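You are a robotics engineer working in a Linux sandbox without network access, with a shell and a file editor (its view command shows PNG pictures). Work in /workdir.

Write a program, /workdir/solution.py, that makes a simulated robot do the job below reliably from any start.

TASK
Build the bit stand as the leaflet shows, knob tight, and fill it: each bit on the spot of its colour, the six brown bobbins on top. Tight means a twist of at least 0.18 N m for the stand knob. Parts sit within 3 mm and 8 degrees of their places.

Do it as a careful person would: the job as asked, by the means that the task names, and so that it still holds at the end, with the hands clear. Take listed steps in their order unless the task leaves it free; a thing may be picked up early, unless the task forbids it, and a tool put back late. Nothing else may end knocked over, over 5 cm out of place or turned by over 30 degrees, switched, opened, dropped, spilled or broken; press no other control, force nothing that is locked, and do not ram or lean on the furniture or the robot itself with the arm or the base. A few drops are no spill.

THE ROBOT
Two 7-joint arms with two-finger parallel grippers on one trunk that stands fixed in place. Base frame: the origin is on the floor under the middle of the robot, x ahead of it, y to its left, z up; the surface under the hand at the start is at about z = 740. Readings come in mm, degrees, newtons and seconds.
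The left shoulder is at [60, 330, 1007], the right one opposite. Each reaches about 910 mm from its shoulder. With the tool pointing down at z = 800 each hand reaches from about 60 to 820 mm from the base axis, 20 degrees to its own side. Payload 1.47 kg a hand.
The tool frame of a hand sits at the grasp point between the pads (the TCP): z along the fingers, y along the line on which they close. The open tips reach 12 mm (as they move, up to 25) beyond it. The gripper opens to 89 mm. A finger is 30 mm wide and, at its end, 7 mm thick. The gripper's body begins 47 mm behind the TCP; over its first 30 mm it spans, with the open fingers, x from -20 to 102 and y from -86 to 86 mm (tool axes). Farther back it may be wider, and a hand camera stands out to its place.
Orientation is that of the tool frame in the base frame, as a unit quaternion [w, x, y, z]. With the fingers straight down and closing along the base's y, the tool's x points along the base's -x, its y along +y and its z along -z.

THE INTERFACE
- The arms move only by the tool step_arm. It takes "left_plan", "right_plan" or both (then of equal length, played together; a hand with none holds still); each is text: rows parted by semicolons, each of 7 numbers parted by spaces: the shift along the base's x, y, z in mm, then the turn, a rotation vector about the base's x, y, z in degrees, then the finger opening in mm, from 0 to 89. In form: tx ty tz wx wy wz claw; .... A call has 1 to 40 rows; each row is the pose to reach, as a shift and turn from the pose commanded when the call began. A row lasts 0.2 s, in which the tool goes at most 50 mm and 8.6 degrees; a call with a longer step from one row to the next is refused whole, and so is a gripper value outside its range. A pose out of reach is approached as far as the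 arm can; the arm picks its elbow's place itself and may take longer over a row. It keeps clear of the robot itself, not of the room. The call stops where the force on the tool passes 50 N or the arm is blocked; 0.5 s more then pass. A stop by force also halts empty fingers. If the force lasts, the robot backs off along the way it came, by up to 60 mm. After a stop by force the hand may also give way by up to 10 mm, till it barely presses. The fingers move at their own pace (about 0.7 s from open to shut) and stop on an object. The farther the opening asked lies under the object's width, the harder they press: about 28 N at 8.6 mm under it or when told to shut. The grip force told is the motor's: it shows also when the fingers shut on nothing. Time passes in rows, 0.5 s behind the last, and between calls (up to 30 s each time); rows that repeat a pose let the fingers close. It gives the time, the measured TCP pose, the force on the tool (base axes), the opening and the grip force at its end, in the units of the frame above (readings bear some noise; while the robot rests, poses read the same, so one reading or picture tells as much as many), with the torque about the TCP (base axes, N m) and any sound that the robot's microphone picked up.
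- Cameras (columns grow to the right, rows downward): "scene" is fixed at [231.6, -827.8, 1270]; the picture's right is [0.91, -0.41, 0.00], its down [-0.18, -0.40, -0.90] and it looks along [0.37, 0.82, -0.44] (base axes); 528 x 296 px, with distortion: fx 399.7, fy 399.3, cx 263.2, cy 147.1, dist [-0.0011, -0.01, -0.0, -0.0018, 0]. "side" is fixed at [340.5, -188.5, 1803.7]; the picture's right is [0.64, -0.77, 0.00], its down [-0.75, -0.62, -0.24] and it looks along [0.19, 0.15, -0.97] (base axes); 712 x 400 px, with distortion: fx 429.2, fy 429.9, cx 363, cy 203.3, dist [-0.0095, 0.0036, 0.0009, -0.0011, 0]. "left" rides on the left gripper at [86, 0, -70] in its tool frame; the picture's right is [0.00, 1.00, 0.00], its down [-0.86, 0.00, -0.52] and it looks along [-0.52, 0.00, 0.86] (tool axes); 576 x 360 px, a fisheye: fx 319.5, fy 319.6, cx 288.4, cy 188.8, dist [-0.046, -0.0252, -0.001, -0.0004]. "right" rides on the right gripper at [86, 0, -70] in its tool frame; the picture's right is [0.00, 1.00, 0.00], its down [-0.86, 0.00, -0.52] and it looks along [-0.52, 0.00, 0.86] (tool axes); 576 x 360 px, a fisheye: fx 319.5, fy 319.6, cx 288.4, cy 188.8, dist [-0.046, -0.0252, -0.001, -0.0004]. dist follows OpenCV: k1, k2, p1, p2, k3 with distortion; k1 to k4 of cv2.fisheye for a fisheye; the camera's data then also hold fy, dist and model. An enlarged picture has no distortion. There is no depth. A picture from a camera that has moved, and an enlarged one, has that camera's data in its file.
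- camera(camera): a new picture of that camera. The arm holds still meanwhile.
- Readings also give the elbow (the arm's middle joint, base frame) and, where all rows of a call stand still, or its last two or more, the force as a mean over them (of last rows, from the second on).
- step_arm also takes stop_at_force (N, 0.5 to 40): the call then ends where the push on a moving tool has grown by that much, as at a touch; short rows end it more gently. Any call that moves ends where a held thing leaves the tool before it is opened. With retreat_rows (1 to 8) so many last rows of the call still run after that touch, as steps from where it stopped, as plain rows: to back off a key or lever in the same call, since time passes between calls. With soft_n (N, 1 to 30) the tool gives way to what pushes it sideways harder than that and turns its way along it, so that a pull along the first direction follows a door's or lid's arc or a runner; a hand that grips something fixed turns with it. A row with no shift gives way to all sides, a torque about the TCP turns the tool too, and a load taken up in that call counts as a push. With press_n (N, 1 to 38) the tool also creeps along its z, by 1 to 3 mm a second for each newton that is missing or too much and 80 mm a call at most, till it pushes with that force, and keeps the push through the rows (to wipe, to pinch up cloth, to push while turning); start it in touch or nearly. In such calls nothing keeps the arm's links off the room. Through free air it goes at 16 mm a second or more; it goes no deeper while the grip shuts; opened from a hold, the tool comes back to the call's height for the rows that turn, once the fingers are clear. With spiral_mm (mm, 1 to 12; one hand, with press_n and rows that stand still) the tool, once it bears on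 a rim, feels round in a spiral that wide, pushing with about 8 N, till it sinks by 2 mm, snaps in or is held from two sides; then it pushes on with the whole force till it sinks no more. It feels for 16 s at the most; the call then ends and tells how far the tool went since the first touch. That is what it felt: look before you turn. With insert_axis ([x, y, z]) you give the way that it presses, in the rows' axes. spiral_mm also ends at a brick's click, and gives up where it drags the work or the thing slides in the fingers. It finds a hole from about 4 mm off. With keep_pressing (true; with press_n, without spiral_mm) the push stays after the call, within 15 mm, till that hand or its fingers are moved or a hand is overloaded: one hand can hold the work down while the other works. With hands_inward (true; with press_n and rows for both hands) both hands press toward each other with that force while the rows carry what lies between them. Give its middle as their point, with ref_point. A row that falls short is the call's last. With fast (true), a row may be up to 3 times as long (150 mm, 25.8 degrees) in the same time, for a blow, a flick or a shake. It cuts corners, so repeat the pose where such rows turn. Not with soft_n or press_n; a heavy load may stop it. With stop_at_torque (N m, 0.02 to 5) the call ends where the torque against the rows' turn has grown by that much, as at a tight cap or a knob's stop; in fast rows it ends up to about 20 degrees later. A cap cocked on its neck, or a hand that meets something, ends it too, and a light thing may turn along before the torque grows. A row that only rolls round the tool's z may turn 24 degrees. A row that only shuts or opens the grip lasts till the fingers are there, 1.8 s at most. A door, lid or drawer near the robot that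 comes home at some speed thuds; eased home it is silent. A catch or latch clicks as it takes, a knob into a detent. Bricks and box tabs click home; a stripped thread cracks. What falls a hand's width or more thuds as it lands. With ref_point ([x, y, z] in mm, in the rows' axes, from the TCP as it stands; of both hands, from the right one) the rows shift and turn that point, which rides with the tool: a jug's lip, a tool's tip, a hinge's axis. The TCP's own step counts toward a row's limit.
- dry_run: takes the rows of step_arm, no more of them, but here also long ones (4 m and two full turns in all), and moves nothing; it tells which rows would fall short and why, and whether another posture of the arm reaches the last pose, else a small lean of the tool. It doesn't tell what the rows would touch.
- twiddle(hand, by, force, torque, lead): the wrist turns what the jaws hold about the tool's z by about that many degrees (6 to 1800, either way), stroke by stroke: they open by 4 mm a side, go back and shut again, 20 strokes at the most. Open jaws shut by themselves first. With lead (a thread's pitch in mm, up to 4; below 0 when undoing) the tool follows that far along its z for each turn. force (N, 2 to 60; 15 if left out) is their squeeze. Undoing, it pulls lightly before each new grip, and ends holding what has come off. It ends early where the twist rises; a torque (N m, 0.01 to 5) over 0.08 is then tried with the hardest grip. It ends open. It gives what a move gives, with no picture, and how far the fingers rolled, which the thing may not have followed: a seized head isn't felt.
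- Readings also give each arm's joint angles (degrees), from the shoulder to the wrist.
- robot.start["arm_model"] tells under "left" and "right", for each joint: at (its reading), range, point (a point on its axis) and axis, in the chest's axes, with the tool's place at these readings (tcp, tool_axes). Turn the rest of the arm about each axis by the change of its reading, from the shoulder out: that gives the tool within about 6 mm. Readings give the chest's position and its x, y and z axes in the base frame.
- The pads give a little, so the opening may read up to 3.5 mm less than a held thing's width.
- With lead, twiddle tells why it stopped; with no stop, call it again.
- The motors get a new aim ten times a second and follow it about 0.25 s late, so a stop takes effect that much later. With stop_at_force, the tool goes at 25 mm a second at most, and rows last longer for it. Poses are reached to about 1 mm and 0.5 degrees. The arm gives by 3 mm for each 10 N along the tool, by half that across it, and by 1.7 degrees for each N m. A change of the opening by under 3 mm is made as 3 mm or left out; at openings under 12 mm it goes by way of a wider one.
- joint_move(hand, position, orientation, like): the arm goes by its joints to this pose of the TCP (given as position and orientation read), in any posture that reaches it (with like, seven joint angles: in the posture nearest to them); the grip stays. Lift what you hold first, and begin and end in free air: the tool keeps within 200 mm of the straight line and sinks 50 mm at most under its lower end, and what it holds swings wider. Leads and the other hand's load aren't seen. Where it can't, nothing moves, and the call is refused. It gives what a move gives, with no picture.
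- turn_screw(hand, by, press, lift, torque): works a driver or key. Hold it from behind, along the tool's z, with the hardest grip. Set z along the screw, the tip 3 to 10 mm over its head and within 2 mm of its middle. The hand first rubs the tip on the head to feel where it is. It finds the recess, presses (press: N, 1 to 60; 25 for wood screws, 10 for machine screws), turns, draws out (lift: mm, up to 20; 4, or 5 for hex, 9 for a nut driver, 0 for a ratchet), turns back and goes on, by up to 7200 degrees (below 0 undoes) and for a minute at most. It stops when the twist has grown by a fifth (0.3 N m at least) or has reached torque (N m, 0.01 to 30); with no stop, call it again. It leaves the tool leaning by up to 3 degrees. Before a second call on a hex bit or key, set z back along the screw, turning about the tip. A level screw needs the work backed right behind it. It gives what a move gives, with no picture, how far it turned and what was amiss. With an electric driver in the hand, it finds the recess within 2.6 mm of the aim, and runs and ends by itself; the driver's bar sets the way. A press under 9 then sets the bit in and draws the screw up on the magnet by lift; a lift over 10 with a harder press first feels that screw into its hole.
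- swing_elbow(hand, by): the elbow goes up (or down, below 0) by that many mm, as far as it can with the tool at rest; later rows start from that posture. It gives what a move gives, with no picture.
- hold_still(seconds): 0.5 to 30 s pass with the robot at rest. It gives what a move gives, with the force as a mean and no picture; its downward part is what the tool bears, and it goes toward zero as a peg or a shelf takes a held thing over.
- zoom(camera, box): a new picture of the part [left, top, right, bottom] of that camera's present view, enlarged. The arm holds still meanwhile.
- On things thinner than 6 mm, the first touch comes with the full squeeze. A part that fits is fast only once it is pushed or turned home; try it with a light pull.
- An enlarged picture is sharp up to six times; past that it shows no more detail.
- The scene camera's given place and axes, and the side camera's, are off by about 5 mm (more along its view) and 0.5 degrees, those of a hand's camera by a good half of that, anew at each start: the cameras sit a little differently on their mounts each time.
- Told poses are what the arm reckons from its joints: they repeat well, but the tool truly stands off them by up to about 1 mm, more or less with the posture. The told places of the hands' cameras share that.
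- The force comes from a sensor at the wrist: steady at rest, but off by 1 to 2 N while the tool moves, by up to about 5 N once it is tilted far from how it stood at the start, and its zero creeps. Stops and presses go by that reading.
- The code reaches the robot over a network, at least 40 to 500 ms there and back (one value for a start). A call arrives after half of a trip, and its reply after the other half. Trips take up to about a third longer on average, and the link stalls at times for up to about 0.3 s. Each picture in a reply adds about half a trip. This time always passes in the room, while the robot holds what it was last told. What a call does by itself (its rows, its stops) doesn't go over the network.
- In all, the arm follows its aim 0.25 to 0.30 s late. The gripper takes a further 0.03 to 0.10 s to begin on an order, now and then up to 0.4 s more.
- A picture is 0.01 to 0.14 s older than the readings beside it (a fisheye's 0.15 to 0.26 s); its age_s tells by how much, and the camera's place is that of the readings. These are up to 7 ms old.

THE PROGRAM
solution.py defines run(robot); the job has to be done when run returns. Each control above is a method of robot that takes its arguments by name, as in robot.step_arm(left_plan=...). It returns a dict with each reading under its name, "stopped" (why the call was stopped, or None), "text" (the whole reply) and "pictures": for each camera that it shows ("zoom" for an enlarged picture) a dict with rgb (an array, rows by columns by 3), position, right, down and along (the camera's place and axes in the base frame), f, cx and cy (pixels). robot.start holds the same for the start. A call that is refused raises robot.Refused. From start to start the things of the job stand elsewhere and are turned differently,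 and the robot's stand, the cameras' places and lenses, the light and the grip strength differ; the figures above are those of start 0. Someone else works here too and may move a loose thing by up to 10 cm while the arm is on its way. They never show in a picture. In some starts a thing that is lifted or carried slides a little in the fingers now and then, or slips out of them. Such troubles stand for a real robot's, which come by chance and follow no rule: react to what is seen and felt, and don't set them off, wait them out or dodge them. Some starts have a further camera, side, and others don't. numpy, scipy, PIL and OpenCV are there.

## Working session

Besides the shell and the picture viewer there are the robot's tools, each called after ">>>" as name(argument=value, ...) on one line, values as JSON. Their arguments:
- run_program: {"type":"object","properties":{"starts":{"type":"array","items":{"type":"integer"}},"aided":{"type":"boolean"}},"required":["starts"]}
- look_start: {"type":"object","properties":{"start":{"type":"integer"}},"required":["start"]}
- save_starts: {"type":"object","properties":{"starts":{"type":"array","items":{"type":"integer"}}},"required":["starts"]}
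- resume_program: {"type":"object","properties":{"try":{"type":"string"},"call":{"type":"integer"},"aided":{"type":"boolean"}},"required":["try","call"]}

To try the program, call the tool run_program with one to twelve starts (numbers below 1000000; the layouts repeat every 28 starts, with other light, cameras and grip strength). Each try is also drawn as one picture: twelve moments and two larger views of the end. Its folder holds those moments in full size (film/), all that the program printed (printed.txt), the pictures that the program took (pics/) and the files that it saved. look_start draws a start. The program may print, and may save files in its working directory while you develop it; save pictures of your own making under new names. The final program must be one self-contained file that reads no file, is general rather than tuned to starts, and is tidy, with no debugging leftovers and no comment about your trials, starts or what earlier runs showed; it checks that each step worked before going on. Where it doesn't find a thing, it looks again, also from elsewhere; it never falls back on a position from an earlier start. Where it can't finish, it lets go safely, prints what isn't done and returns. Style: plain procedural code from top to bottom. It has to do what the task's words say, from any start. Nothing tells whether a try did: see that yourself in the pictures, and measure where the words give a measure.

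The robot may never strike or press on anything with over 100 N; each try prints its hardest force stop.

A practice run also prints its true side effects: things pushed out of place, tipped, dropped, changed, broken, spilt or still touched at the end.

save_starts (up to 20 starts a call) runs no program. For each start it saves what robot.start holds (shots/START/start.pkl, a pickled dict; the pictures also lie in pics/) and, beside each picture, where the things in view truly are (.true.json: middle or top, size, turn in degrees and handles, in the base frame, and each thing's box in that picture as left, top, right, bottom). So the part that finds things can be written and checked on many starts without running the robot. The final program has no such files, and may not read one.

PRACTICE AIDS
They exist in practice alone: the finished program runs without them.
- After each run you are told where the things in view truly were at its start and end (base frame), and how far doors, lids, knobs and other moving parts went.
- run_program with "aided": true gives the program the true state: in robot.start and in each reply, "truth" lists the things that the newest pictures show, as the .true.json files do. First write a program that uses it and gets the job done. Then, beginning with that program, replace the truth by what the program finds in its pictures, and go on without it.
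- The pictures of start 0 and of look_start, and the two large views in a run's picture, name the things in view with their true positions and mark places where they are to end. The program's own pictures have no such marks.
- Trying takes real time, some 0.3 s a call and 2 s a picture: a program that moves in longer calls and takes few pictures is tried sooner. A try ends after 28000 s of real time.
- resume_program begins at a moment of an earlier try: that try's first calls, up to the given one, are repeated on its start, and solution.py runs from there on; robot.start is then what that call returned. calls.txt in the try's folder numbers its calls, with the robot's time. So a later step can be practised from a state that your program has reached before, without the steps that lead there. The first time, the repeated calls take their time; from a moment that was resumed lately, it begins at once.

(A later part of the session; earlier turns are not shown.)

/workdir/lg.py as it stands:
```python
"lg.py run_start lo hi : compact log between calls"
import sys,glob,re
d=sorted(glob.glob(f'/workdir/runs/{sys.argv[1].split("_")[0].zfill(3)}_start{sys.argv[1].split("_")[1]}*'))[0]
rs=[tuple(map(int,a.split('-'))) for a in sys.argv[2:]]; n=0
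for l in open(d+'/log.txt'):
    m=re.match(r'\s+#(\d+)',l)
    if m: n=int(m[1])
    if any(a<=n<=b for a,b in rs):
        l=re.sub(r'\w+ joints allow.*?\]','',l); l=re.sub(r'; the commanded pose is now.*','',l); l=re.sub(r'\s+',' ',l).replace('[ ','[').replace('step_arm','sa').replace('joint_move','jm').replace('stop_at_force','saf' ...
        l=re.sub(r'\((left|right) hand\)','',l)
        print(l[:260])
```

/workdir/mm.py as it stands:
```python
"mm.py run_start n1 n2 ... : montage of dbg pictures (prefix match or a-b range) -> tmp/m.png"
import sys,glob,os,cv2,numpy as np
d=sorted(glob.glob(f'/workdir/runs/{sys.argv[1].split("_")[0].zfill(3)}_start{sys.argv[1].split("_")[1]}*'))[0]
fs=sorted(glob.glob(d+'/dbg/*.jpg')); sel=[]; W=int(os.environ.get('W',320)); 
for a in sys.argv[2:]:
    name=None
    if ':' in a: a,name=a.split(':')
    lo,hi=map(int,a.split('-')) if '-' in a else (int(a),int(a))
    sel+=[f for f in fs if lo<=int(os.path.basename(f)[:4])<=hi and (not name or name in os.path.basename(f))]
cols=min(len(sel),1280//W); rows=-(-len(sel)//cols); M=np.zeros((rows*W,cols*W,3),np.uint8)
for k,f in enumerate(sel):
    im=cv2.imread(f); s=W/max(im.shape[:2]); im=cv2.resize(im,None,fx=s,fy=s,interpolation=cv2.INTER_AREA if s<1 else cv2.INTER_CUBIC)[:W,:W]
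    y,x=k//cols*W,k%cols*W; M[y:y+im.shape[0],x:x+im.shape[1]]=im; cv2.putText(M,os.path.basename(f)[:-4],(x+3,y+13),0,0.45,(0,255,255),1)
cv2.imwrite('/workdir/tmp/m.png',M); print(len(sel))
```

View /workdir/tmp/m.png

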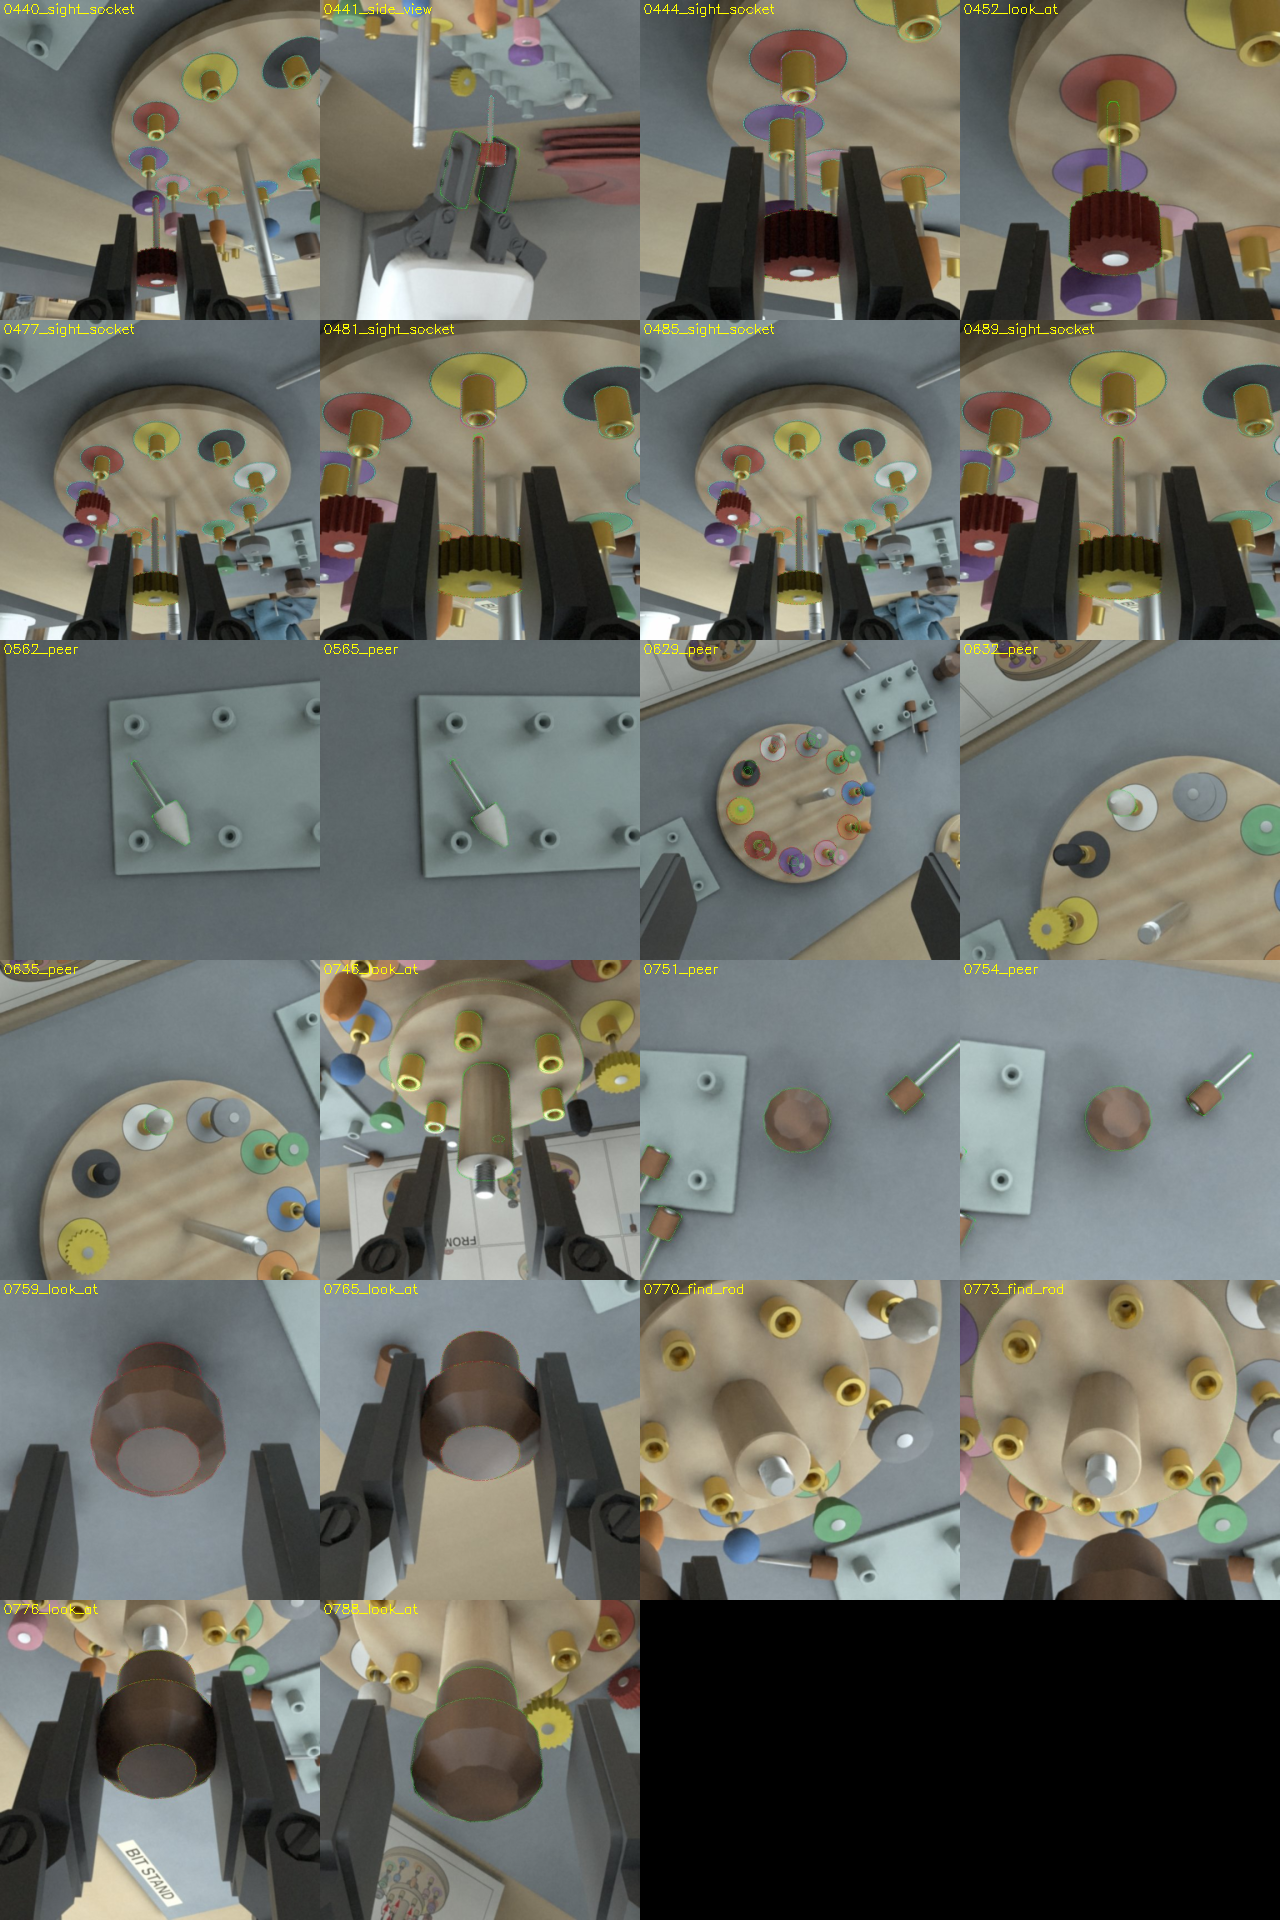

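```bash
cd /workdir && python lg.py 21_13 778-812 | cut -c1-200; W=320 python mm.py 21_13 790-812 863-897:peer
```

```text
 #778 sa r1 t1472 p[668.3 14.3 913.1] w29.6 g27.6 F[1.1 0.2 0. ] M0.01 J[30 56 -2 41 1 82 -38] 
 #779 sa r10 {'saf': 3} t1474 p[667.5 13.8 906.4] w29.6 g27.9 F[0.5 -0.1 0.6] M0.0 J[30 56 -2 43 1 81 -38] STOP row 6 : touch; the commanded pose now lies on the row's line, as far along as the tool g
 #780 sa l3 t1476 p[450.2 495. 1015. ] w0.0 g22.6 F[0.6 -0.4 0.6] M0.03 J[-33 -5 -3 116 25 79 63] 
 #781 jm l t1479 p[543.8 185.8 975. ] w0.0 g22.3 F[0.8 -0.7 0.5] M0.11 J[1 -8 3 140 91 41 -31] 
 #782 sa l6 {'saf': 5} t1484 p[543.5 185.6 860.8] w0.0 g22.2 F[0.5 -0.9 0.3] M0.15 J[1 9 3 140 108 44 -55] 
 #783 sa l4 {'saf': 4} t1490 p[609.5 94.9 795. ] w0.0 g22.4 F[0.5 -1.1 0.6] M0.17 J[13 30 3 120 122 39 -62] 
 #784 sa l5 {'saf': 3} t1492 p[610.5 94.7 787.2] w0.0 g23.0 F[0.8 -1.4 1.2] M0.16 J[13 31 2 120 122 39 -63] STOP row 5 : touch; the commanded pose now lies on the row's line, as far along as the tool 
 #785 sa l4 {'press_n': 14, 'insert_axis': [0, 0, -1], 'keep_pressing': True} t1494 p[610.3 94.9 786.8] w0.0 g22.7 F[-6.1 1.5 14.8] M0.14 J[12 32 2 120 122 40 -63] 
 #786 twiddle r {'by': 1800, 'force': 15, 'torque': 0.26, 'lead': 1.5} t1556 p[667.5 13.6 905. ] w43.9 g0.1 F[1. -0.1 0.5] M0.01 J[37 56 -18 44 16 81 157] fingers rolled: 1100.0|strokes: 7 
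 seat knob (array([1.47, 0.21, 4.42]), 0.68) 
 #789 sa r1 t1559 p[667.5 13.6 899.4] w43.9 g0.2 F[0.9 0. 0.7] M0.01 J[37 56 -18 45 16 80 157] 
 #790 twiddle r {'by': 1800, 'force': 15, 'torque': 0.26, 'lead': 1.5} t1620 p[667.5 12.3 899. ] w43.7 g0.1 F[0.8 0.1 0.5] M0.0 J[37 56 -18 46 15 79 158] fingers rolled: 900.0|strokes: 6 
 seat knob (array([1.72, 0.86, 1.16]), 0.7) 
 #793 sa r1 t1623 p[667.3 12.3 896. ] w43.7 g0.1 F[1. 0.3 0.2] M0.01 J[37 55 -18 47 15 79 158] 
 #794 twiddle r {'by': 1800, 'force': 15, 'torque': 0.26, 'lead': 1.5} t1657 p[668.3 12.8 896. ] w42.4 g0.0 F[0.7 0.1 0.3] M0.01 J[32 54 -7 47 7 78 94] STOP the twist at the wrist rose to the torque a
 #795 twiddle r {'by': 1800, 'force': 15, 'torque': 0.26, 'lead': 1.5} t1669 p[668.2 12.7 895.8] w42.4 g0.1 F[0.9 0.1 0.2] M0.01 J[33 54 -8 47 7 78 98] STOP the twist at the wrist rose to the torque a
 #796 sa l1 t1670 p[611.2 94. 786.9] w0.0 g22.9 F[2.3 -1.8 4.6] M0.21 J[12 31 2 120 123 40 -63] 
 #797 sa l1 t1671 p[610.8 94.9 789.8] w0.0 g22.8 F[0.5 -1. 0.6] M0.16 J[13 31 2 120 122 39 -62] 
 #798 sa l4 t1672 p[543.4 186.2 860.4] w0.0 g22.6 F[0.3 -1.1 0.5] M0.2 J[5 9 -2 140 108 44 -55] 
 #799 sa l6 t1674 p[542.9 185.7 975.3] w0.0 g22.6 F[0.4 -1.1 0.9] M0.17 J[6 -8 -1 140 90 41 -31] 
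 #800 jm l t1677 p[449.9 495.4 1015.4] w0.0 g22.6 F[0.1 -0.4 0.8] M0.05 J[-27 -5 -9 116 25 79 64] 
 #801 sa r1 t1678 p[668.4 13.1 918.4] w42.4 g0.0 F[0.8 0.1 0. ] M0.0 J[32 55 -8 42 7 82 99] 
 seat knob (array([0.97, 0.19, 0.26]), 0.63) 
 #804 sa r6 t1681 p[648.8 1.9 975.2] w42.4 g0.1 F[1. -0.1 0.1] M0.0 J[33 47 -8 47 6 86 99] 
 #805 sa l3 t1683 p[450.2 494.6 1015.2] w88.9 g0.0 F[0.2 -0.4 0.7] M0.04 J[-26 -5 -9 116 25 79 64] 
 #806 jm r t1686 p[451.3 -494.9 1014.7] w42.4 g0.0 F[1.9 0.2 1.1] M0.12 J[-27 -5 -9 116 25 79 64] 
 #807 jm l t1688 p[598.1 -2.5 980.3] w88.9 g0.2 F[0.7 -0.5 0.9] M0.14 J[37 12 -4 113 -34 24 30] 
 #810 jm l t1692 p[641.1 81. 980.9] w88.9 g0.0 F[0.5 -0.3 0.3] M0.1 J[15 12 7 114 33 23 -29] 
 fit find_base n[809, 812] d[0.34 -0.12 0. ] t[0. 0. 0.07] s0.57 
 fit find_base n[809, 812] d[-0.02 0.05 0. ] t[0. 0. -0.07] s0.80 
 fit find_stand n[809, 812] d[-0.06 0.28 -0.24] t[0. 0. -2.15] s0.77 
=== brown bobbin call 812 t1693 real 2305 cpu 78 
10
```

View /workdir/tmp/m.png

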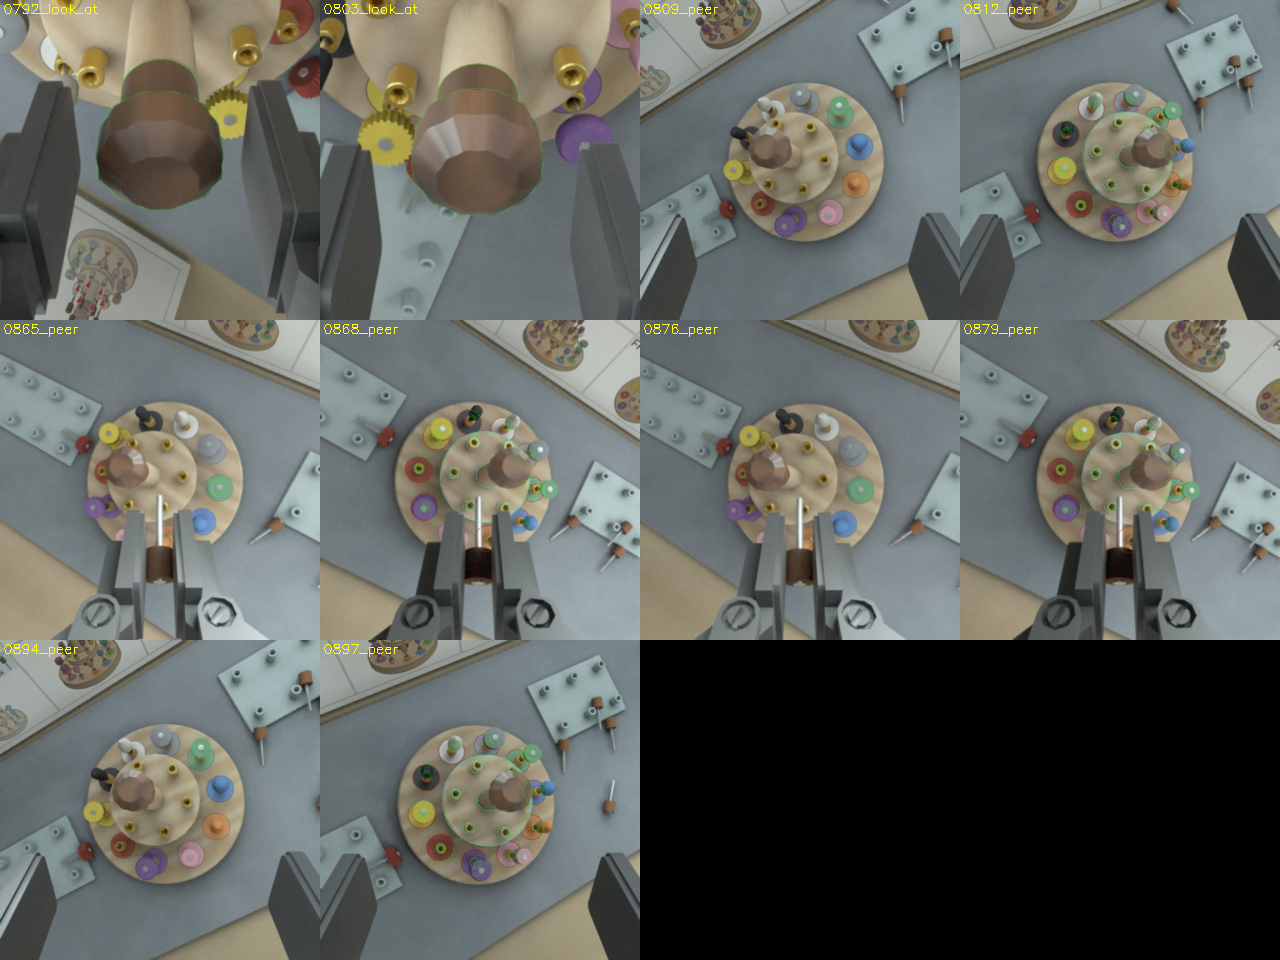

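```bash
cd /workdir && python lg.py 21_6 483-583 | grep -vE "fit (check_grip|side_view|sight_stand)" | cut -c1-200
```

```text
 #483 sa l6 t982 p[619.3 45.5 974.8] w26.9 g0.0 F[0.1 -0.2 0.1] M-0.02 J[14 49 6 47 24 98 64] 
=== black bit call 483 t982 real 1108 cpu 51 
 #484 jm l t984 p[449.8 495.4 1015. ] w26.9 g0.1 F[0.1 -0.6 0.2] M0.0 J[-30 -5 -7 116 25 79 64] 
 #485 jm r t988 p[724.2 -130.1 981. ] w88.8 g0.1 F[-0.4 -0.2 0. ] M-0.01 J[9 23 7 99 25 26 -22] 
 #488 jm r t992 p[690.7 -39.8 980.6] w88.8 g0.2 F[-0.1 -0.4 0.2] M0.05 J[32 23 -6 98 -25 26 22] 
 stock 2.3s black81@759,-75,754/0.1 brown73@723,-10,756/-0.3 
 plan_fitting 0.7s <kind=black p=[759.07 -75.25 754.04] R=[0.02 -1. 0.05] score=0.81> [[left, right], [right, <kind=black p=[-13. 0. 20.] R=[-0.57 0. -0.82] lean=35 station=0.00>, [756.31 -83.05 776.4
 #491 sa r3 t999 p[689.8 -39.7 980.6] w16.8 g0.1 F[-0.2 -0.4 0.1] M0.05 J[32 23 -6 99 -25 26 22] 
 #492 jm r t1001 p[744.1 -77.9 990.3] w16.8 g0.1 F[-0.2 -0.3 -0.1] M0.01 J[15 34 4 74 9 47 -41] 
 #493 jm r t1003 p[756.8 -83.2 975.6] w16.8 g0.1 F[-0.1 -0.3 -0.1] M-0.01 J[-1 51 14 56 44 68 -103] 
 #494 sa r6 {'saf': 5} t1011 p[755.4 -83.1 808. ] w16.8 g0.1 F[-0.1 -0.2 -0.1] M0.0 J[-2 63 17 61 46 56 -116] 
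 fit hover_over n[496] d[0.51 -0.56 0. ] t[0.19 0. -0.01] s0.75 
 fit hover_over n[496] d[0. -0. 0.] t[0.01 0. 0.01] s0.75 
 #497 sa r1 t1013 p[756.9 -82.8 808. ] w16.8 g0.1 F[-0.3 -0.3 0.1] M-0.02 J[-2 64 17 60 45 57 -116] 
 #498 sa r12 {'saf': 3} t1017 p[757.3 -83.7 779.1] w16.8 g0.0 F[-0.2 -0.3 0.5] M-0.01 J[-2 68 17 58 45 56 -117] STOP row 12 : touch; the commanded pose now lies on the row's line, as far along as the 
 #499 sa r3 t1018 p[757.3 -83.7 779.1] w11.5 g27.9 F[0. -0.3 -0.2] M0.0 J[-2 68 17 58 45 56 -117] 
 #500 sa r2 t1020 p[757.6 -83.7 829.1] w11.5 g27.7 F[-0.2 -0.3 0. ] M-0.01 J[-2 62 17 60 44 58 -114] 
 grip <kind=black p=[-14.98 -0.14 21.69] R=[-0.57 -0. -0.82] lean=35 station=0.00 hand=right> 
 #503 sa r6 t1024 p[757.3 -83.8 975. ] w11.5 g27.4 F[0.2 -0.5 -0.2] M0.03 J[-3 52 17 55 41 68 -102] 
 #504 jm REFUSED it found no way there; nothing moved 
 #504 jm r t1027 p[710.9 -49.8 986. ] w11.5 g27.7 F[0. -0.3 -0.3] M-0.01 J[6 50 10 52 37 78 -13] 
 #505 jm r t1029 p[659.3 -30.6 975.3] w11.5 g27.4 F[-0.4 -0.1 -0.1] M-0.05 J[12 49 7 50 29 88 78] 
 #506 sa r6 {'saf': 5} t1034 p[682.2 -22.3 867.4] w11.5 g27.4 F[-0.2 -0.1 -0.1] M-0.03 J[12 60 7 48 29 80 74] 
 #509 sa l3 t1038 p[450. 494.9 1015.1] w88.8 g0.1 F[0.2 -0.3 0.1] M0.0 J[-30 -5 -7 116 25 79 64] 
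 grip <kind=black p=[-14.95 -0.12 21.72] R=[-0.59 -0.01 -0.81] lean=35 station=0.00 hand=right> 
 #511 sa r1 {'saf': 4} t1041 p[684.1 -23.1 833. ] w11.5 g28.4 F[-0.2 0.2 0.2] M-0.02 J[12 62 7 49 29 77 72] 
 grip <kind=black p=[-14.98 -0.14 21.69] R=[-0.57 -0. -0.82] lean=35 station=0.00 hand=right> 
 fit sight_socket n[513] d[-0.19 0.09 0.39] t[0. 0. 0.] s0.64 
 #514 sa r1 t1044 p[684.9 -23.7 832.3] w11.5 g27.7 F[-0.2 -0.3 0.2] M-0.04 J[12 63 7 48 29 77 72] 
 #515 sa r1 t1045 p[684.7 -24.7 832.9] w11.5 g27.7 F[-0.2 -0.4 0. ] M-0.04 J[12 62 7 49 29 77 72] 
 #516 sa r35 {'saf': 9, 'soft_n': 1.5} t1053 p[683.7 -23.9 828. ] w11.5 g28.1 F[-0.3 -0.3 2.5] M-0.04 J[12 62 7 49 29 76 72] 
 sunk [0.39 0.3 0.2 ] 
 #517 sa r2 t1054 p[684.3 -24.1 868.1] w11.5 g28.0 F[-0.6 0. -0.7] M-0.04 J[12 60 7 46 29 81 74] 
 grip <kind=black p=[-14.94 -0.13 21.74] R=[-0.59 -0.01 -0.81] lean=35 station=0.00 hand=right> 
 #521 sa r1 {'saf': 4} t1058 p[683.8 -22.9 833.6] w11.5 g28.0 F[-0.1 0.1 0.3] M-0.02 J[12 62 7 49 29 77 72] 
 grip <kind=black p=[-14.54 -0.11 22.18] R=[-0.57 0. -0.82] lean=35 station=0.00 hand=right> 
 fit sight_socket n[523] d[-0.02 0.15 0.34] t[0. 0. 0.] s0.66 
 #524 sa r1 t1061 p[684.2 -24.4 833.6] w11.5 g28.2 F[-0.3 -0.4 0. ] M-0.05 J[12 62 7 49 29 77 72] 
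 #525 sa r34 {'saf': 9, 'soft_n': 1.5} t1069 p[684.6 -24.2 828.7] w11.5 g28.4 F[-0.4 0. 2.7] M-0.02 J[12 63 7 48 29 77 72] 
 sunk [-0.32 0.37 0.32] 
 #526 sa r2 t1070 p[683.5 -24. 869.6] w11.5 g27.8 F[0. 0.2 -0.2] M-0.01 J[12 60 7 47 29 80 74] 
 grip <kind=black p=[-14.52 -0.08 22.2 ] R=[-0.59 -0. -0.81] lean=35 station=0.00 hand=right> 
 #530 sa r1 {'saf': 4} t1074 p[684.7 -23.9 834.5] w11.5 g27.6 F[-0.3 0. 0.2] M-0.03 J[12 63 8 48 30 78 72] 
 grip <kind=black p=[-14.55 -0.13 22.17] R=[-0.58 0. -0.82] lean=35 station=0.00 hand=right> 
 fit sight_socket n[532] d[-0.05 0.06 0.2 ] t[0. 0. 0.] s0.67 
 #533 sa r1 t1077 p[685.5 -26.7 831.8] w11.5 g28.0 F[-0.2 0. 0.5] M-0.04 J[11 63 8 47 30 78 72] 
 #534 sa r32 {'saf': 9, 'soft_n': 1.5} t1084 p[685.8 -26.7 827.9] w11.5 g28.1 F[-0.4 0.1 2.5] M-0.03 J[11 64 8 47 30 78 72] 
 sunk [-1.2 2.18 0.08] 
 #535 sa r2 t1085 p[685.2 -26.6 869.5] w11.5 g27.8 F[-0.2 0. 0.1] M-0.03 J[11 61 8 45 29 82 74] 
 grip <kind=black p=[-14.54 -0.13 22.18] R=[-0.59 -0.01 -0.81] lean=35 station=0.00 hand=right> 
 #539 sa r1 {'saf': 4} t1090 p[684.9 -24. 834.2] w11.5 g28.2 F[-0.3 -0.4 0.1] M-0.05 J[12 63 8 47 30 78 72] 
 grip <kind=black p=[-14.56 -0.07 22.16] R=[-0.57 -0. -0.82] lean=35 station=0.00 hand=right> 
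 fit sight_socket n[541] d[-0.1 0.06 0.25] t[0. 0. 0.] s0.65 
 #542 sa r1 t1092 p[684. -23.6 832.1] w11.5 g27.9 F[-0.1 0.2 0.2] M-0.02 J[12 63 8 48 30 78 72] 
 #543 sa r33 {'saf': 9, 'soft_n': 1.5} t1100 p[683.5 -24.4 827.7] w11.5 g28.6 F[-0.3 0. 2.8] M-0.02 J[11 64 8 48 30 77 71] 
 sunk [1.61 -0.62 0.16] 
 #544 sa r2 t1101 p[683.9 -24.2 869.3] w11.5 g28.1 F[-0.2 0.1 -0.3] M-0.03 J[11 61 8 46 30 81 74] 
 grip <kind=black p=[-14.53 -0.14 22.19] R=[-0.59 -0.01 -0.81] lean=35 station=0.00 hand=right> 
 #548 sa r1 {'saf': 4} t1105 p[684.2 -24.4 832.7] w11.5 g27.5 F[-0.2 -0.3 0.1] M-0.03 J[11 63 8 48 30 78 72] 
 grip <kind=black p=[-14.58 -0.11 22.14] R=[-0.57 -0. -0.82] lean=35 station=0.00 hand=right> 
 fit sight_socket n[550] d[-0.04 0.1 0.27] t[0. 0. 0.] s0.67 
 #551 sa r1 t1108 p[685.2 -24.8 832.7] w11.5 g27.8 F[-0.3 0.2 -0.3] M-0.02 J[12 62 7 49 29 77 72] 
 #552 sa r33 {'saf': 9, 'soft_n': 1.5} t1116 p[685.1 -24.7 828.5] w11.5 g27.5 F[-0.4 0.2 2.6] M-0.02 J[12 63 7 49 29 76 72] 
 sunk [-0.86 0.73 0.25] 
 #553 sa r2 t1117 p[684. -25.1 869.5] w11.5 g27.5 F[-0.3 -0.2 -0.5] M-0.04 J[12 60 7 47 29 80 74] 
 grip <kind=black p=[-14.53 -0.11 22.2 ] R=[-0.58 -0.01 -0.81] lean=35 station=0.00 hand=right> 
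 #557 sa r1 {'saf': 4} t1121 p[682.9 -23.4 833.8] w11.5 g28.2 F[-0.2 -0.1 -0.2] M-0.02 J[12 62 7 50 29 76 72] 
 grip <kind=black p=[-14.59 -0.07 22.13] R=[-0.57 -0. -0.82] lean=35 station=0.00 hand=right> 
 fit sight_socket n[559] d[-0.15 0.08 0.31] t[0. 0. 0.] s0.68 
 #560 sa r1 t1124 p[684.4 -23.9 833.5] w11.5 g27.4 F[-0.3 -0.1 0. ] M-0.04 J[12 62 7 49 29 77 72] 
 #561 sa r34 {'saf': 9, 'soft_n': 1.5} t1132 p[684.7 -24.1 828.5] w11.5 g27.6 F[1. -0.5 2.4] M-0.05 J[12 62 8 50 29 76 72] 
 sunk [-0.7 -0.1 0.57] 
 #562 sa r2 t1133 p[683.4 -23.8 869.7] w11.5 g28.2 F[-0.2 -0.2 0.1] M-0.04 J[12 60 8 48 29 80 74] 
black bit: the black bit does not go into its socket 
 #563 sa r6 t1136 p[660.2 -29.7 975.8] w11.5 g27.9 F[-0.2 -0.4 0. ] M-0.05 J[11 49 8 50 29 87 78] 
 #564 jm r t1137 p[710.7 -14.4 997. ] w11.5 g27.9 F[-0.4 -0.5 0.3] M0.03 J[32 44 -4 53 -11 70 84] 
 #565 jm r t1139 p[705.2 83.1 974.3] w11.5 g28.0 F[-0.3 -0.5 0.2] M0.1 J[52 47 -14 66 -50 51 91] 
 #566 sa r6 {'saf': 5} t1147 p[705.6 83.3 793.9] w11.5 g28.2 F[-0.2 -0.5 0.1] M0.1 J[53 63 -18 66 -55 42 107] 
 #567 sa r9 {'saf': 2} t1150 p[706.2 83.1 778.2] w11.5 g27.7 F[-0.3 -0.4 0.2] M0.1 J[52 65 -18 64 -55 41 108] STOP row 9 : touch; the commanded pose now lies on the row's line, as far along as the too
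 #568 sa r3 t1151 p[706.2 83.1 778.1] w16.5 g0.0 F[-0.3 -0.4 0. ] M0.09 J[52 65 -18 64 -55 41 108] 
 #569 sa r6 t1154 p[706. 82.5 975. ] w16.5 g0.0 F[-0.3 -0.5 0.6] M0.13 J[52 47 -16 66 -49 51 90] 
=== black bit call 569 t1154 real 1303 cpu 58 
 #570 jm r t1155 p[662.7 -363.2 1007.4] w16.5 g0.0 F[-0.4 -0.4 -0.2] M0.0 J[9 19 -9 89 -12 65 77] 
 #571 jm r t1157 p[449.9 -495. 1015. ] w16.5 g0.1 F[-0.2 -0.5 0.3] M0.0 J[-36 -5 -1 116 25 79 63] 
 #572 jm l t1160 p[604.2 -19.1 981.1] w88.8 g0.1 F[0.6 -0.2 0.1] M0.03 J[39 15 -5 110 -38 25 32] 
 #575 jm l t1164 p[645.1 58.3 980.1] w88.8 g0.2 F[0.3 -0.4 0.2] M0.01 J[18 14 6 111 32 22 -27] 
 seat black (array([-0.78, 0.19, -11.28]), 0.53) 
 plan_fitting 1.2s <kind=black p=[673.41 -1.58 791.87] R=[0.01 -0.01 1. ] score=0.53> [[left, right], [left, <kind=black p=[6. 0. 18.5] R=[-0.34 0. -0.94] lean=20 station=0.00>, [672.95 -1.92 811.31],
 #578 sa l3 t1168 p[645.3 58.5 980. ] w16.5 g0.2 F[0.3 -0.4 0.4] M0.01 J[18 14 6 111 32 22 -27] 
 #579 jm l t1171 p[673.5 -1.6 974.7] w16.5 g0.0 F[0. -0.4 -0.2] M0.03 J[34 38 -1 67 -17 65 -122] 
 #580 sa l6 {'saf': 5} t1177 p[672. -2.2 843.8] w16.5 g0.0 F[0.2 -0.4 -0.1] M0.03 J[33 44 -1 78 -20 48 -115] 
 fit hover_over n[582] d[3.66 -2.79 0. ] t[2.04 2.58 -0.01] s0.26 
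 fit hover_over n[582] d[0. 0.02 0. ] t[-0.11 0.02 0.01] s0.26 
black bit: the black part is not where it was 
 #583 sa l6 t1181 p[672.1 -2.2 974. ] w16.5 g0.1 F[0.3 -0.6 -0.5] M0.04 J[34 38 -1 67 -17 64 -121] 
=== black bit call 583 t1181 real 1325 cpu 59 
```

```bash
cd /workdir && W=320 python mm.py 21_6 495-560
```

```text
20
```

View /workdir/tmp/m.png

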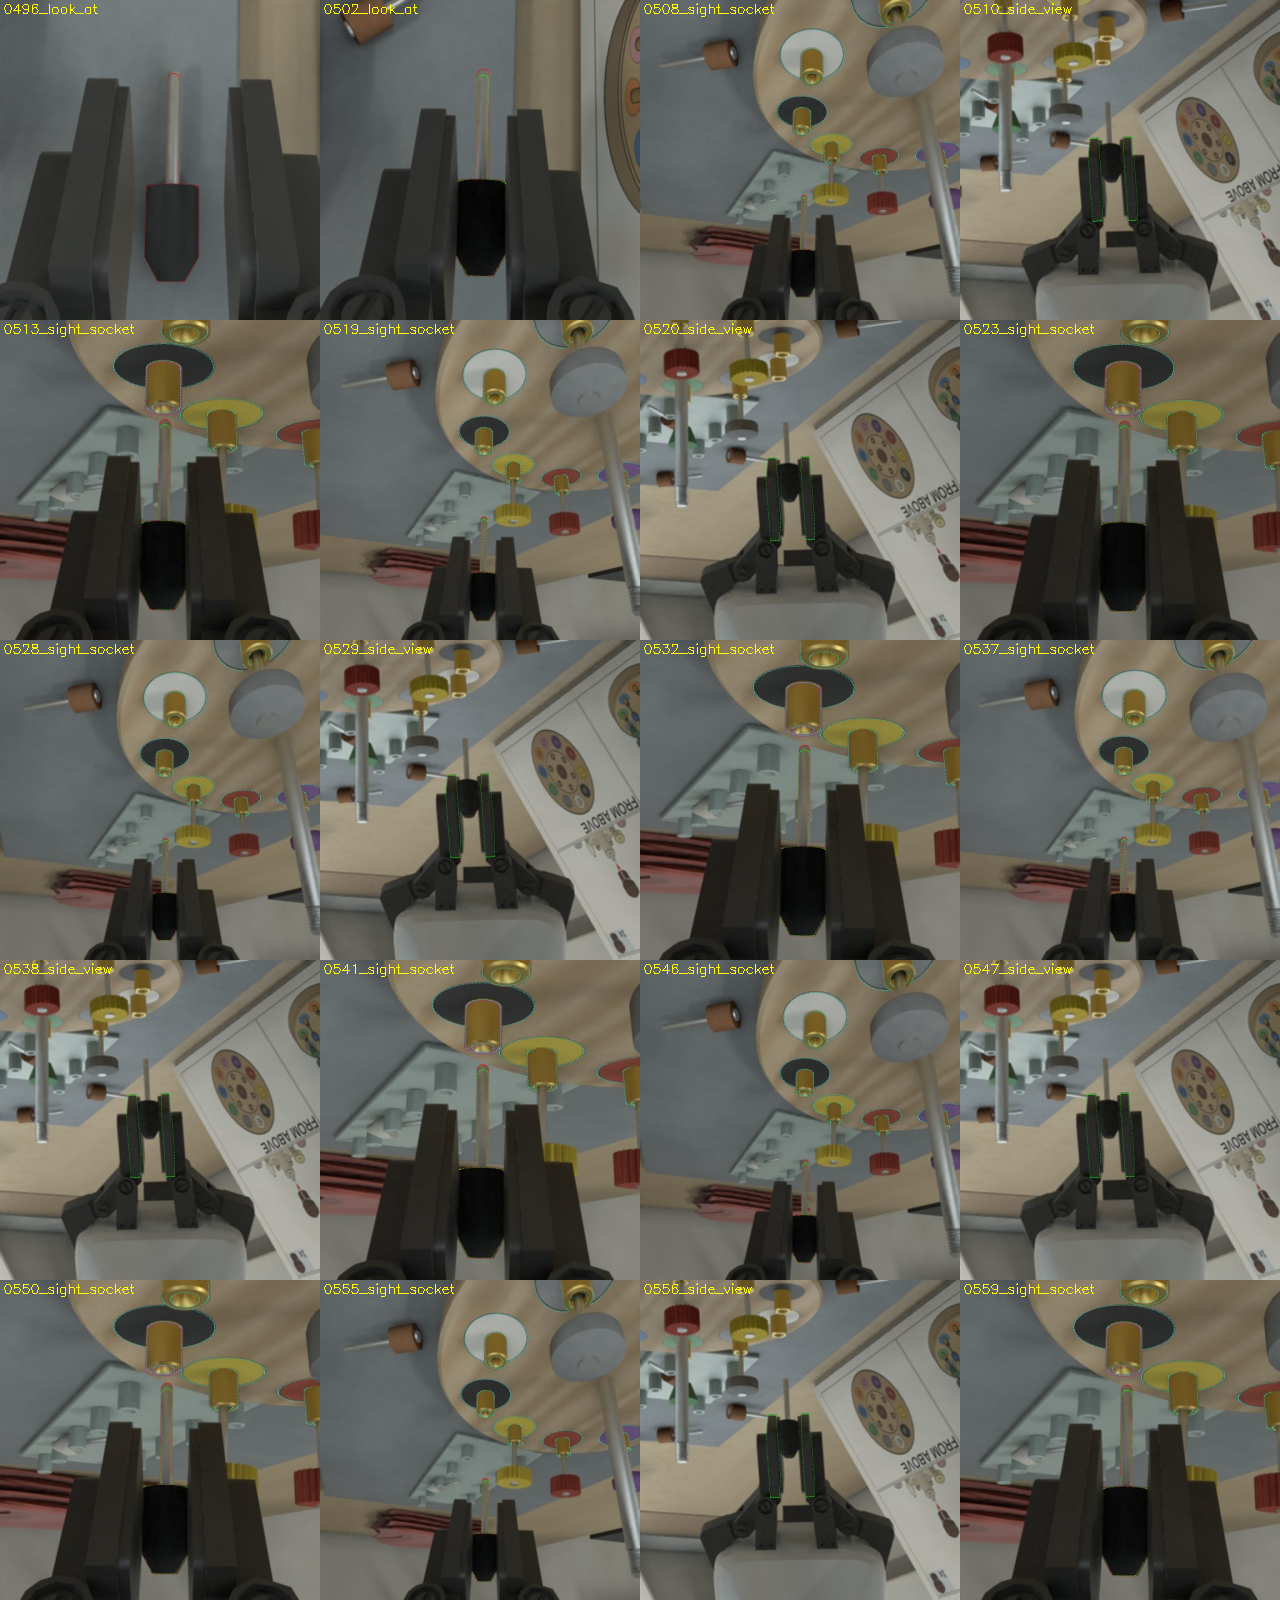

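```bash
cd /workdir && python lg.py 21_6 975-1117 | grep -vE "fit (check_grip|side_view|sight_stand|find_base|find_stand)| jm " | cut -c1-190 | awk 'NR<=75'
```

```text
 #975 sa r1 t2073 p[735.4 -293.6 826.3] w12.3 g27.7 F[-0.6 -0.3 0.1] M0.08 J[19 45 -11 116 19 -38 1] 
 grip <kind=brown p=[-12.09 -0.13 22.08] R=[-0.45 -0. -0.89] lean=30 station=0.00 hand=right> 
 #978 sa r6 t2077 p[734.7 -292.5 975.6] w12.3 g27.9 F[-0.5 -0.2 0.1] M0.08 J[32 25 -24 118 30 -20 -11] 
 #981 sa r6 {'saf': 5} t2084 p[626.3 2.5 914.1] w12.3 g28.3 F[-0.9 -0.1 0.2] M0.06 J[41 39 -4 75 -27 67 -82] 
 #984 sa l3 t2088 p[450. 494.9 1014.1] w88.5 g0.0 F[0.1 -0.4 0.3] M-0.03 J[-30 -5 -6 116 25 79 64] 
 grip <kind=brown p=[-12.13 -0.12 22.03] R=[-0.46 -0.01 -0.89] lean=30 station=0.00 hand=right> 
 #986 sa r1 {'saf': 4} t2090 p[626.7 2. 879.6] w12.3 g27.7 F[-1.2 -0.1 0. ] M0.07 J[41 40 -4 77 -28 63 -80] 
 grip <kind=brown p=[-12.08 -0.1 22.08] R=[-0.46 -0. -0.89] lean=30 station=0.00 hand=right> 
 fit sight_socket n[988] d[0. -0.67 0.85] t[0. 0. 0.] s0.75 
 #989 sa r35 {'saf': 9, 'soft_n': 1.5} t2100 p[627. 1.9 874.5] w12.3 g27.9 F[-0.9 -0.1 3. ] M0.06 J[41 41 -4 78 -28 63 -80] 
 sunk [-0.17 -0.34 0.63] 
 #990 sa r2 t2101 p[626.6 1.5 916.2] w12.3 g27.9 F[-0.9 -0.2 0. ] M0.06 J[41 38 -3 75 -27 68 -82] 
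 grip <kind=brown p=[-12.13 -0.13 22.03] R=[-0.47 -0.01 -0.88] lean=30 station=0.00 hand=right> 
 #994 sa r1 {'saf': 4} t2105 p[627.1 1.9 879.3] w12.3 g27.5 F[-0.7 0. 0.3] M0.04 J[41 40 -3 77 -28 64 -80] 
 grip <kind=brown p=[-12.09 -0.11 22.07] R=[-0.46 -0. -0.89] lean=30 station=0.00 hand=right> 
 fit sight_socket n[996] d[0.12 -0.59 0.89] t[0. 0. 0.] s0.75 
 #997 sa r1 t2108 p[627.1 2.1 879.6] w12.3 g28.3 F[-0.8 0. 0.2] M0.05 J[41 40 -3 77 -28 64 -80] 
 #998 sa r1 t2109 p[625.9 2.5 878.5] w12.3 g28.5 F[-0.9 -0.1 0.3] M0.06 J[41 40 -3 77 -28 63 -80] 
 #999 sa r31 {'saf': 9, 'soft_n': 1.5} t2116 p[625.7 2.7 866.2] w12.3 g28.0 F[-0.9 0.2 0.4] M0.05 J[41 41 -3 78 -28 62 -79] 
 sunk [1.16 -0.81 9. ] 
 #1000 sa r9 {'saf': 9, 'soft_n': 1.5} t2118 p[625.8 3.5 861.4] w12.3 g27.8 F[-2.9 0.2 7.3] M0.01 J[41 42 -3 78 -29 61 -79] 
 sunk [0.92 -1.65 13.77] 
 #1001 sa r3 t2120 p[625.8 3.5 861.5] w17.6 g0.2 F[-0.9 0.2 0.4] M0.05 J[41 42 -3 78 -29 61 -79] 
 #1002 sa r1 t2122 p[625.9 2.9 882.4] w17.6 g0.0 F[-1.1 -0.2 0.3] M0.07 J[41 40 -3 77 -28 64 -80] 
 #1003 sa r1 t2122 p[626.4 3.5 886.3] w17.6 g0.0 F[-1. 0.2 0.6] M0.05 J[41 40 -3 76 -28 65 -81] 
 seat brown None 
 #1006 sa r6 t2126 p[625.8 2.8 975.4] w17.6 g0.1 F[-1. 0. -0.1] M0.05 J[41 37 -2 68 -27 76 -86] 
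brown bobbin: the brown bobbin is not right in its place 
 #1007 sa r3 t2128 p[626. 2.8 975.5] w88.5 g0.1 F[-1.1 0.1 0.2] M0.05 J[41 37 -2 68 -27 76 -86] 
=== brown bobbin call 1013 t2136 real 2658 cpu 96 
 seat brown None 
 stock 0.9s 
 stock 0.3s brown76@710,-376,754/-0.0 
 plan_fitting 0.3s <kind=brown p=[709.55 -375.84 754.15] R=[-0.77 -0.64 -0. ] score=0.76> [[left], None] 
 plan_shifting 0.5s [right, <kind=brown p=[0. 0. 20.] R=[1. 0. 0.] lean=-90 station=0>, [709.54 -375.84 774.15], z[0. -0. -1.]] 
 #1032 sa r3 t2168 p[664.6 -311.1 981. ] w17.9 g0.0 F[-0.9 0. 0. ] M0.06 J[8 7 -5 119 -38 24 34] 
 #1034 sa r6 {'saf': 5} t2178 p[709.2 -376. 806.7] w17.9 g0.0 F[-1. 0. 0.1] M-0.02 J[-2 45 -3 78 2 57 135] 
 fit hover_over n[1036] d[1.68 1.41 0. ] t[0.73 -0.82 -0.62] s0.62 
 fit hover_over n[1036] d[-0.02 0.02 0. ] t[0.59 -0.71 -0.11] s0.64 
 #1037 sa r1 t2181 p[710.8 -374.6 806.2] w17.9 g0.0 F[-1.1 0.4 0. ] M-0.02 J[-3 45 -2 80 4 54 134] 
 #1038 sa r12 {'saf': 3} t2184 p[710.7 -374.7 775.8] w17.9 g0.1 F[-0.4 0.5 0.6] M-0.01 J[-4 47 -1 80 2 51 135] STOP row 12 : touch; the commanded pose now lies on the row's line, as far alon
 #1039 sa r3 t2186 p[710.7 -374.8 775.8] w12.3 g28.0 F[-0.9 0. 0.3] M-0.02 J[-4 47 -1 80 2 51 135] 
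 #1040 sa r2 t2187 p[710.4 -374.7 824.4] w12.3 g27.6 F[-1. 0.1 -0.1] M-0.02 J[-4 43 -1 79 3 57 135] 
 grip <kind=brown p=[-0.5 0.09 21.03] R=[1. -0. -0.01] lean=-90 station=0 hand=right> 
 #1043 sa r6 t2191 p[710.9 -374.7 975.3] w12.3 g27.7 F[-0.8 0.2 0.2] M-0.02 J[-3 37 -2 64 3 78 135] 
 #1045 sa r6 {'saf': 5} t2205 p[564.9 -309.8 789.7] w12.3 g28.4 F[-1. 0.2 0.2] M-0.01 J[-4 22 6 121 -5 37 -114] 
 #1046 sa r9 {'saf': 2} t2208 p[565. -309.6 775.4] w12.3 g28.0 F[-0.9 0.1 0.4] M-0.01 J[-4 24 6 121 -5 36 -114] STOP row 9 : touch; the commanded pose now lies on the row's line, as far alon
 #1047 sa r3 t2210 p[565. -309.6 775.4] w18.5 g0.0 F[-1.1 0.1 0. ] M-0.01 J[-4 24 6 121 -5 36 -114] 
 #1048 sa r6 t2212 p[564.5 -309.4 975.7] w18.5 g0.1 F[-0.9 0.1 0.1] M-0.02 J[-5 6 8 108 -1 65 -116] 
=== brown bobbin call 1048 t2212 real 2715 cpu 98 
 #1049 sa r3 t2213 p[564.6 -309.2 975.6] w88.8 g0.0 F[-1. 0.2 0.2] M-0.01 J[-5 6 8 108 -1 65 -116] 
 stock 0.3s brown81@563,-308,754/-0.0 brown69@626,-252,754/0.0 
 plan_fitting 0.6s <kind=brown p=[563.44 -308.47 754.15] R=[-0.51 0.86 -0. ] score=0.81> [[left], [left, <kind=brown p=[-11. 0. 20.] R=[-0.5 0. -0.87] lean=30 station=0.00>, [557.43 -298.26 
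 #1056 sa l3 t2224 p[450. 495. 1014.1] w17.9 g0.0 F[0.3 -0.1 0.2] M-0.04 J[-30 -5 -6 116 25 79 64] 
 #1060 sa l6 {'saf': 5} t2239 p[557.9 -297.7 806. ] w17.9 g0.1 F[0.1 -0.1 0.6] M-0.02 J[36 65 21 81 -6 -21 -18] 
 fit hover_over n[1062] d[0.02 1.38 0. ] t[0.58 0.34 -1.05] s0.75 
 fit hover_over n[1062] d[0. -0. 0.] t[-0.05 -0.03 -0.05] s0.75 
 #1063 sa l1 t2241 p[557.7 -297.3 805.8] w17.9 g0.0 F[0.3 -0.5 0.8] M-0.02 J[35 65 22 81 -8 -21 -18] 
 #1064 sa l12 {'saf': 3} t2245 p[557.8 -296.7 773.7] w17.9 g0.1 F[0.5 0. 0.4] M-0.07 J[35 70 22 78 -9 -22 -18] 
 #1065 sa l3 t2246 p[557.7 -296.8 773.6] w12.3 g27.9 F[0.1 -0.3 0.7] M-0.02 J[35 70 22 78 -9 -22 -18] 
 #1066 sa l2 t2247 p[557.4 -296.9 823. ] w12.3 g28.1 F[0.4 -0.4 0.5] M-0.04 J[35 62 22 82 -8 -20 -17] 
 grip <kind=brown p=[-10.97 0.2 20.03] R=[-0.5 0.01 -0.87] lean=30 station=0.00 hand=left> 
 #1069 sa l6 t2251 p[557.7 -296.7 975.5] w12.3 g28.3 F[0.6 -0.4 0.7] M-0.06 J[33 44 23 87 -5 -7 -14] 
 #1072 sa l6 {'saf': 5} t2259 p[652.8 3.4 912.8] w12.3 g27.8 F[-0.1 -0.3 0.3] M-0.03 J[16 58 8 41 22 89 72] 
 grip <kind=brown p=[-10.98 -0.03 20.02] R=[-0.52 0. -0.86] lean=30 station=0.00 hand=left> 
 #1076 sa l1 {'saf': 4} t2262 p[652.9 1.8 899.6] w12.3 g28.1 F[-0.1 -0.4 0.9] M-0.02 J[16 58 8 44 23 87 71] STOP row 1 : touch; the commanded pose now lies on the row's line, as far along as
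brown bobbin: the left hand did not get where it was sent 
 #1077 sa l6 t2264 p[628.1 11.5 974.1] w12.3 g28.2 F[-0.2 -0.4 -0.2] M-0.02 J[15 48 8 50 23 91 73] 
 #1086 sa l6 {'saf': 5} t2282 p[652.2 3.6 912.3] w12.3 g28.4 F[-0.1 -0.2 0.6] M-0.03 J[16 59 6 39 24 91 71] 
 grip <kind=brown p=[-10.99 0.08 20.01] R=[-0.51 -0.01 -0.86] lean=30 station=0.00 hand=left> 
 #1090 sa l1 {'saf': 4} t2286 p[652.1 3. 899.7] w12.3 g27.7 F[-0.2 -0.5 0.8] M-0.02 J[16 59 6 42 24 89 70] STOP row 1 : touch; the commanded pose now lies on the row's line, as far along as 
brown bobbin: the left hand did not get where it was sent 
 #1091 sa l6 t2288 p[627.4 11.9 974.5] w12.3 g27.4 F[0. -0.4 0. ] M-0.04 J[16 48 6 49 25 92 72] 
 #1099 sa l6 {'saf': 5} t2306 p[651. 5. 911.7] w12.3 g27.5 F[0. -0.3 0.5] M-0.02 J[16 54 5 48 26 86 74] 
 grip <kind=brown p=[-9.67 0.05 21.36] R=[-0.51 -0.01 -0.86] lean=30 station=0.00 hand=left> 
```

```bash
cd /workdir && W=320 python mm.py 21_6 995-1020 1060-1075
```

```text
10
```

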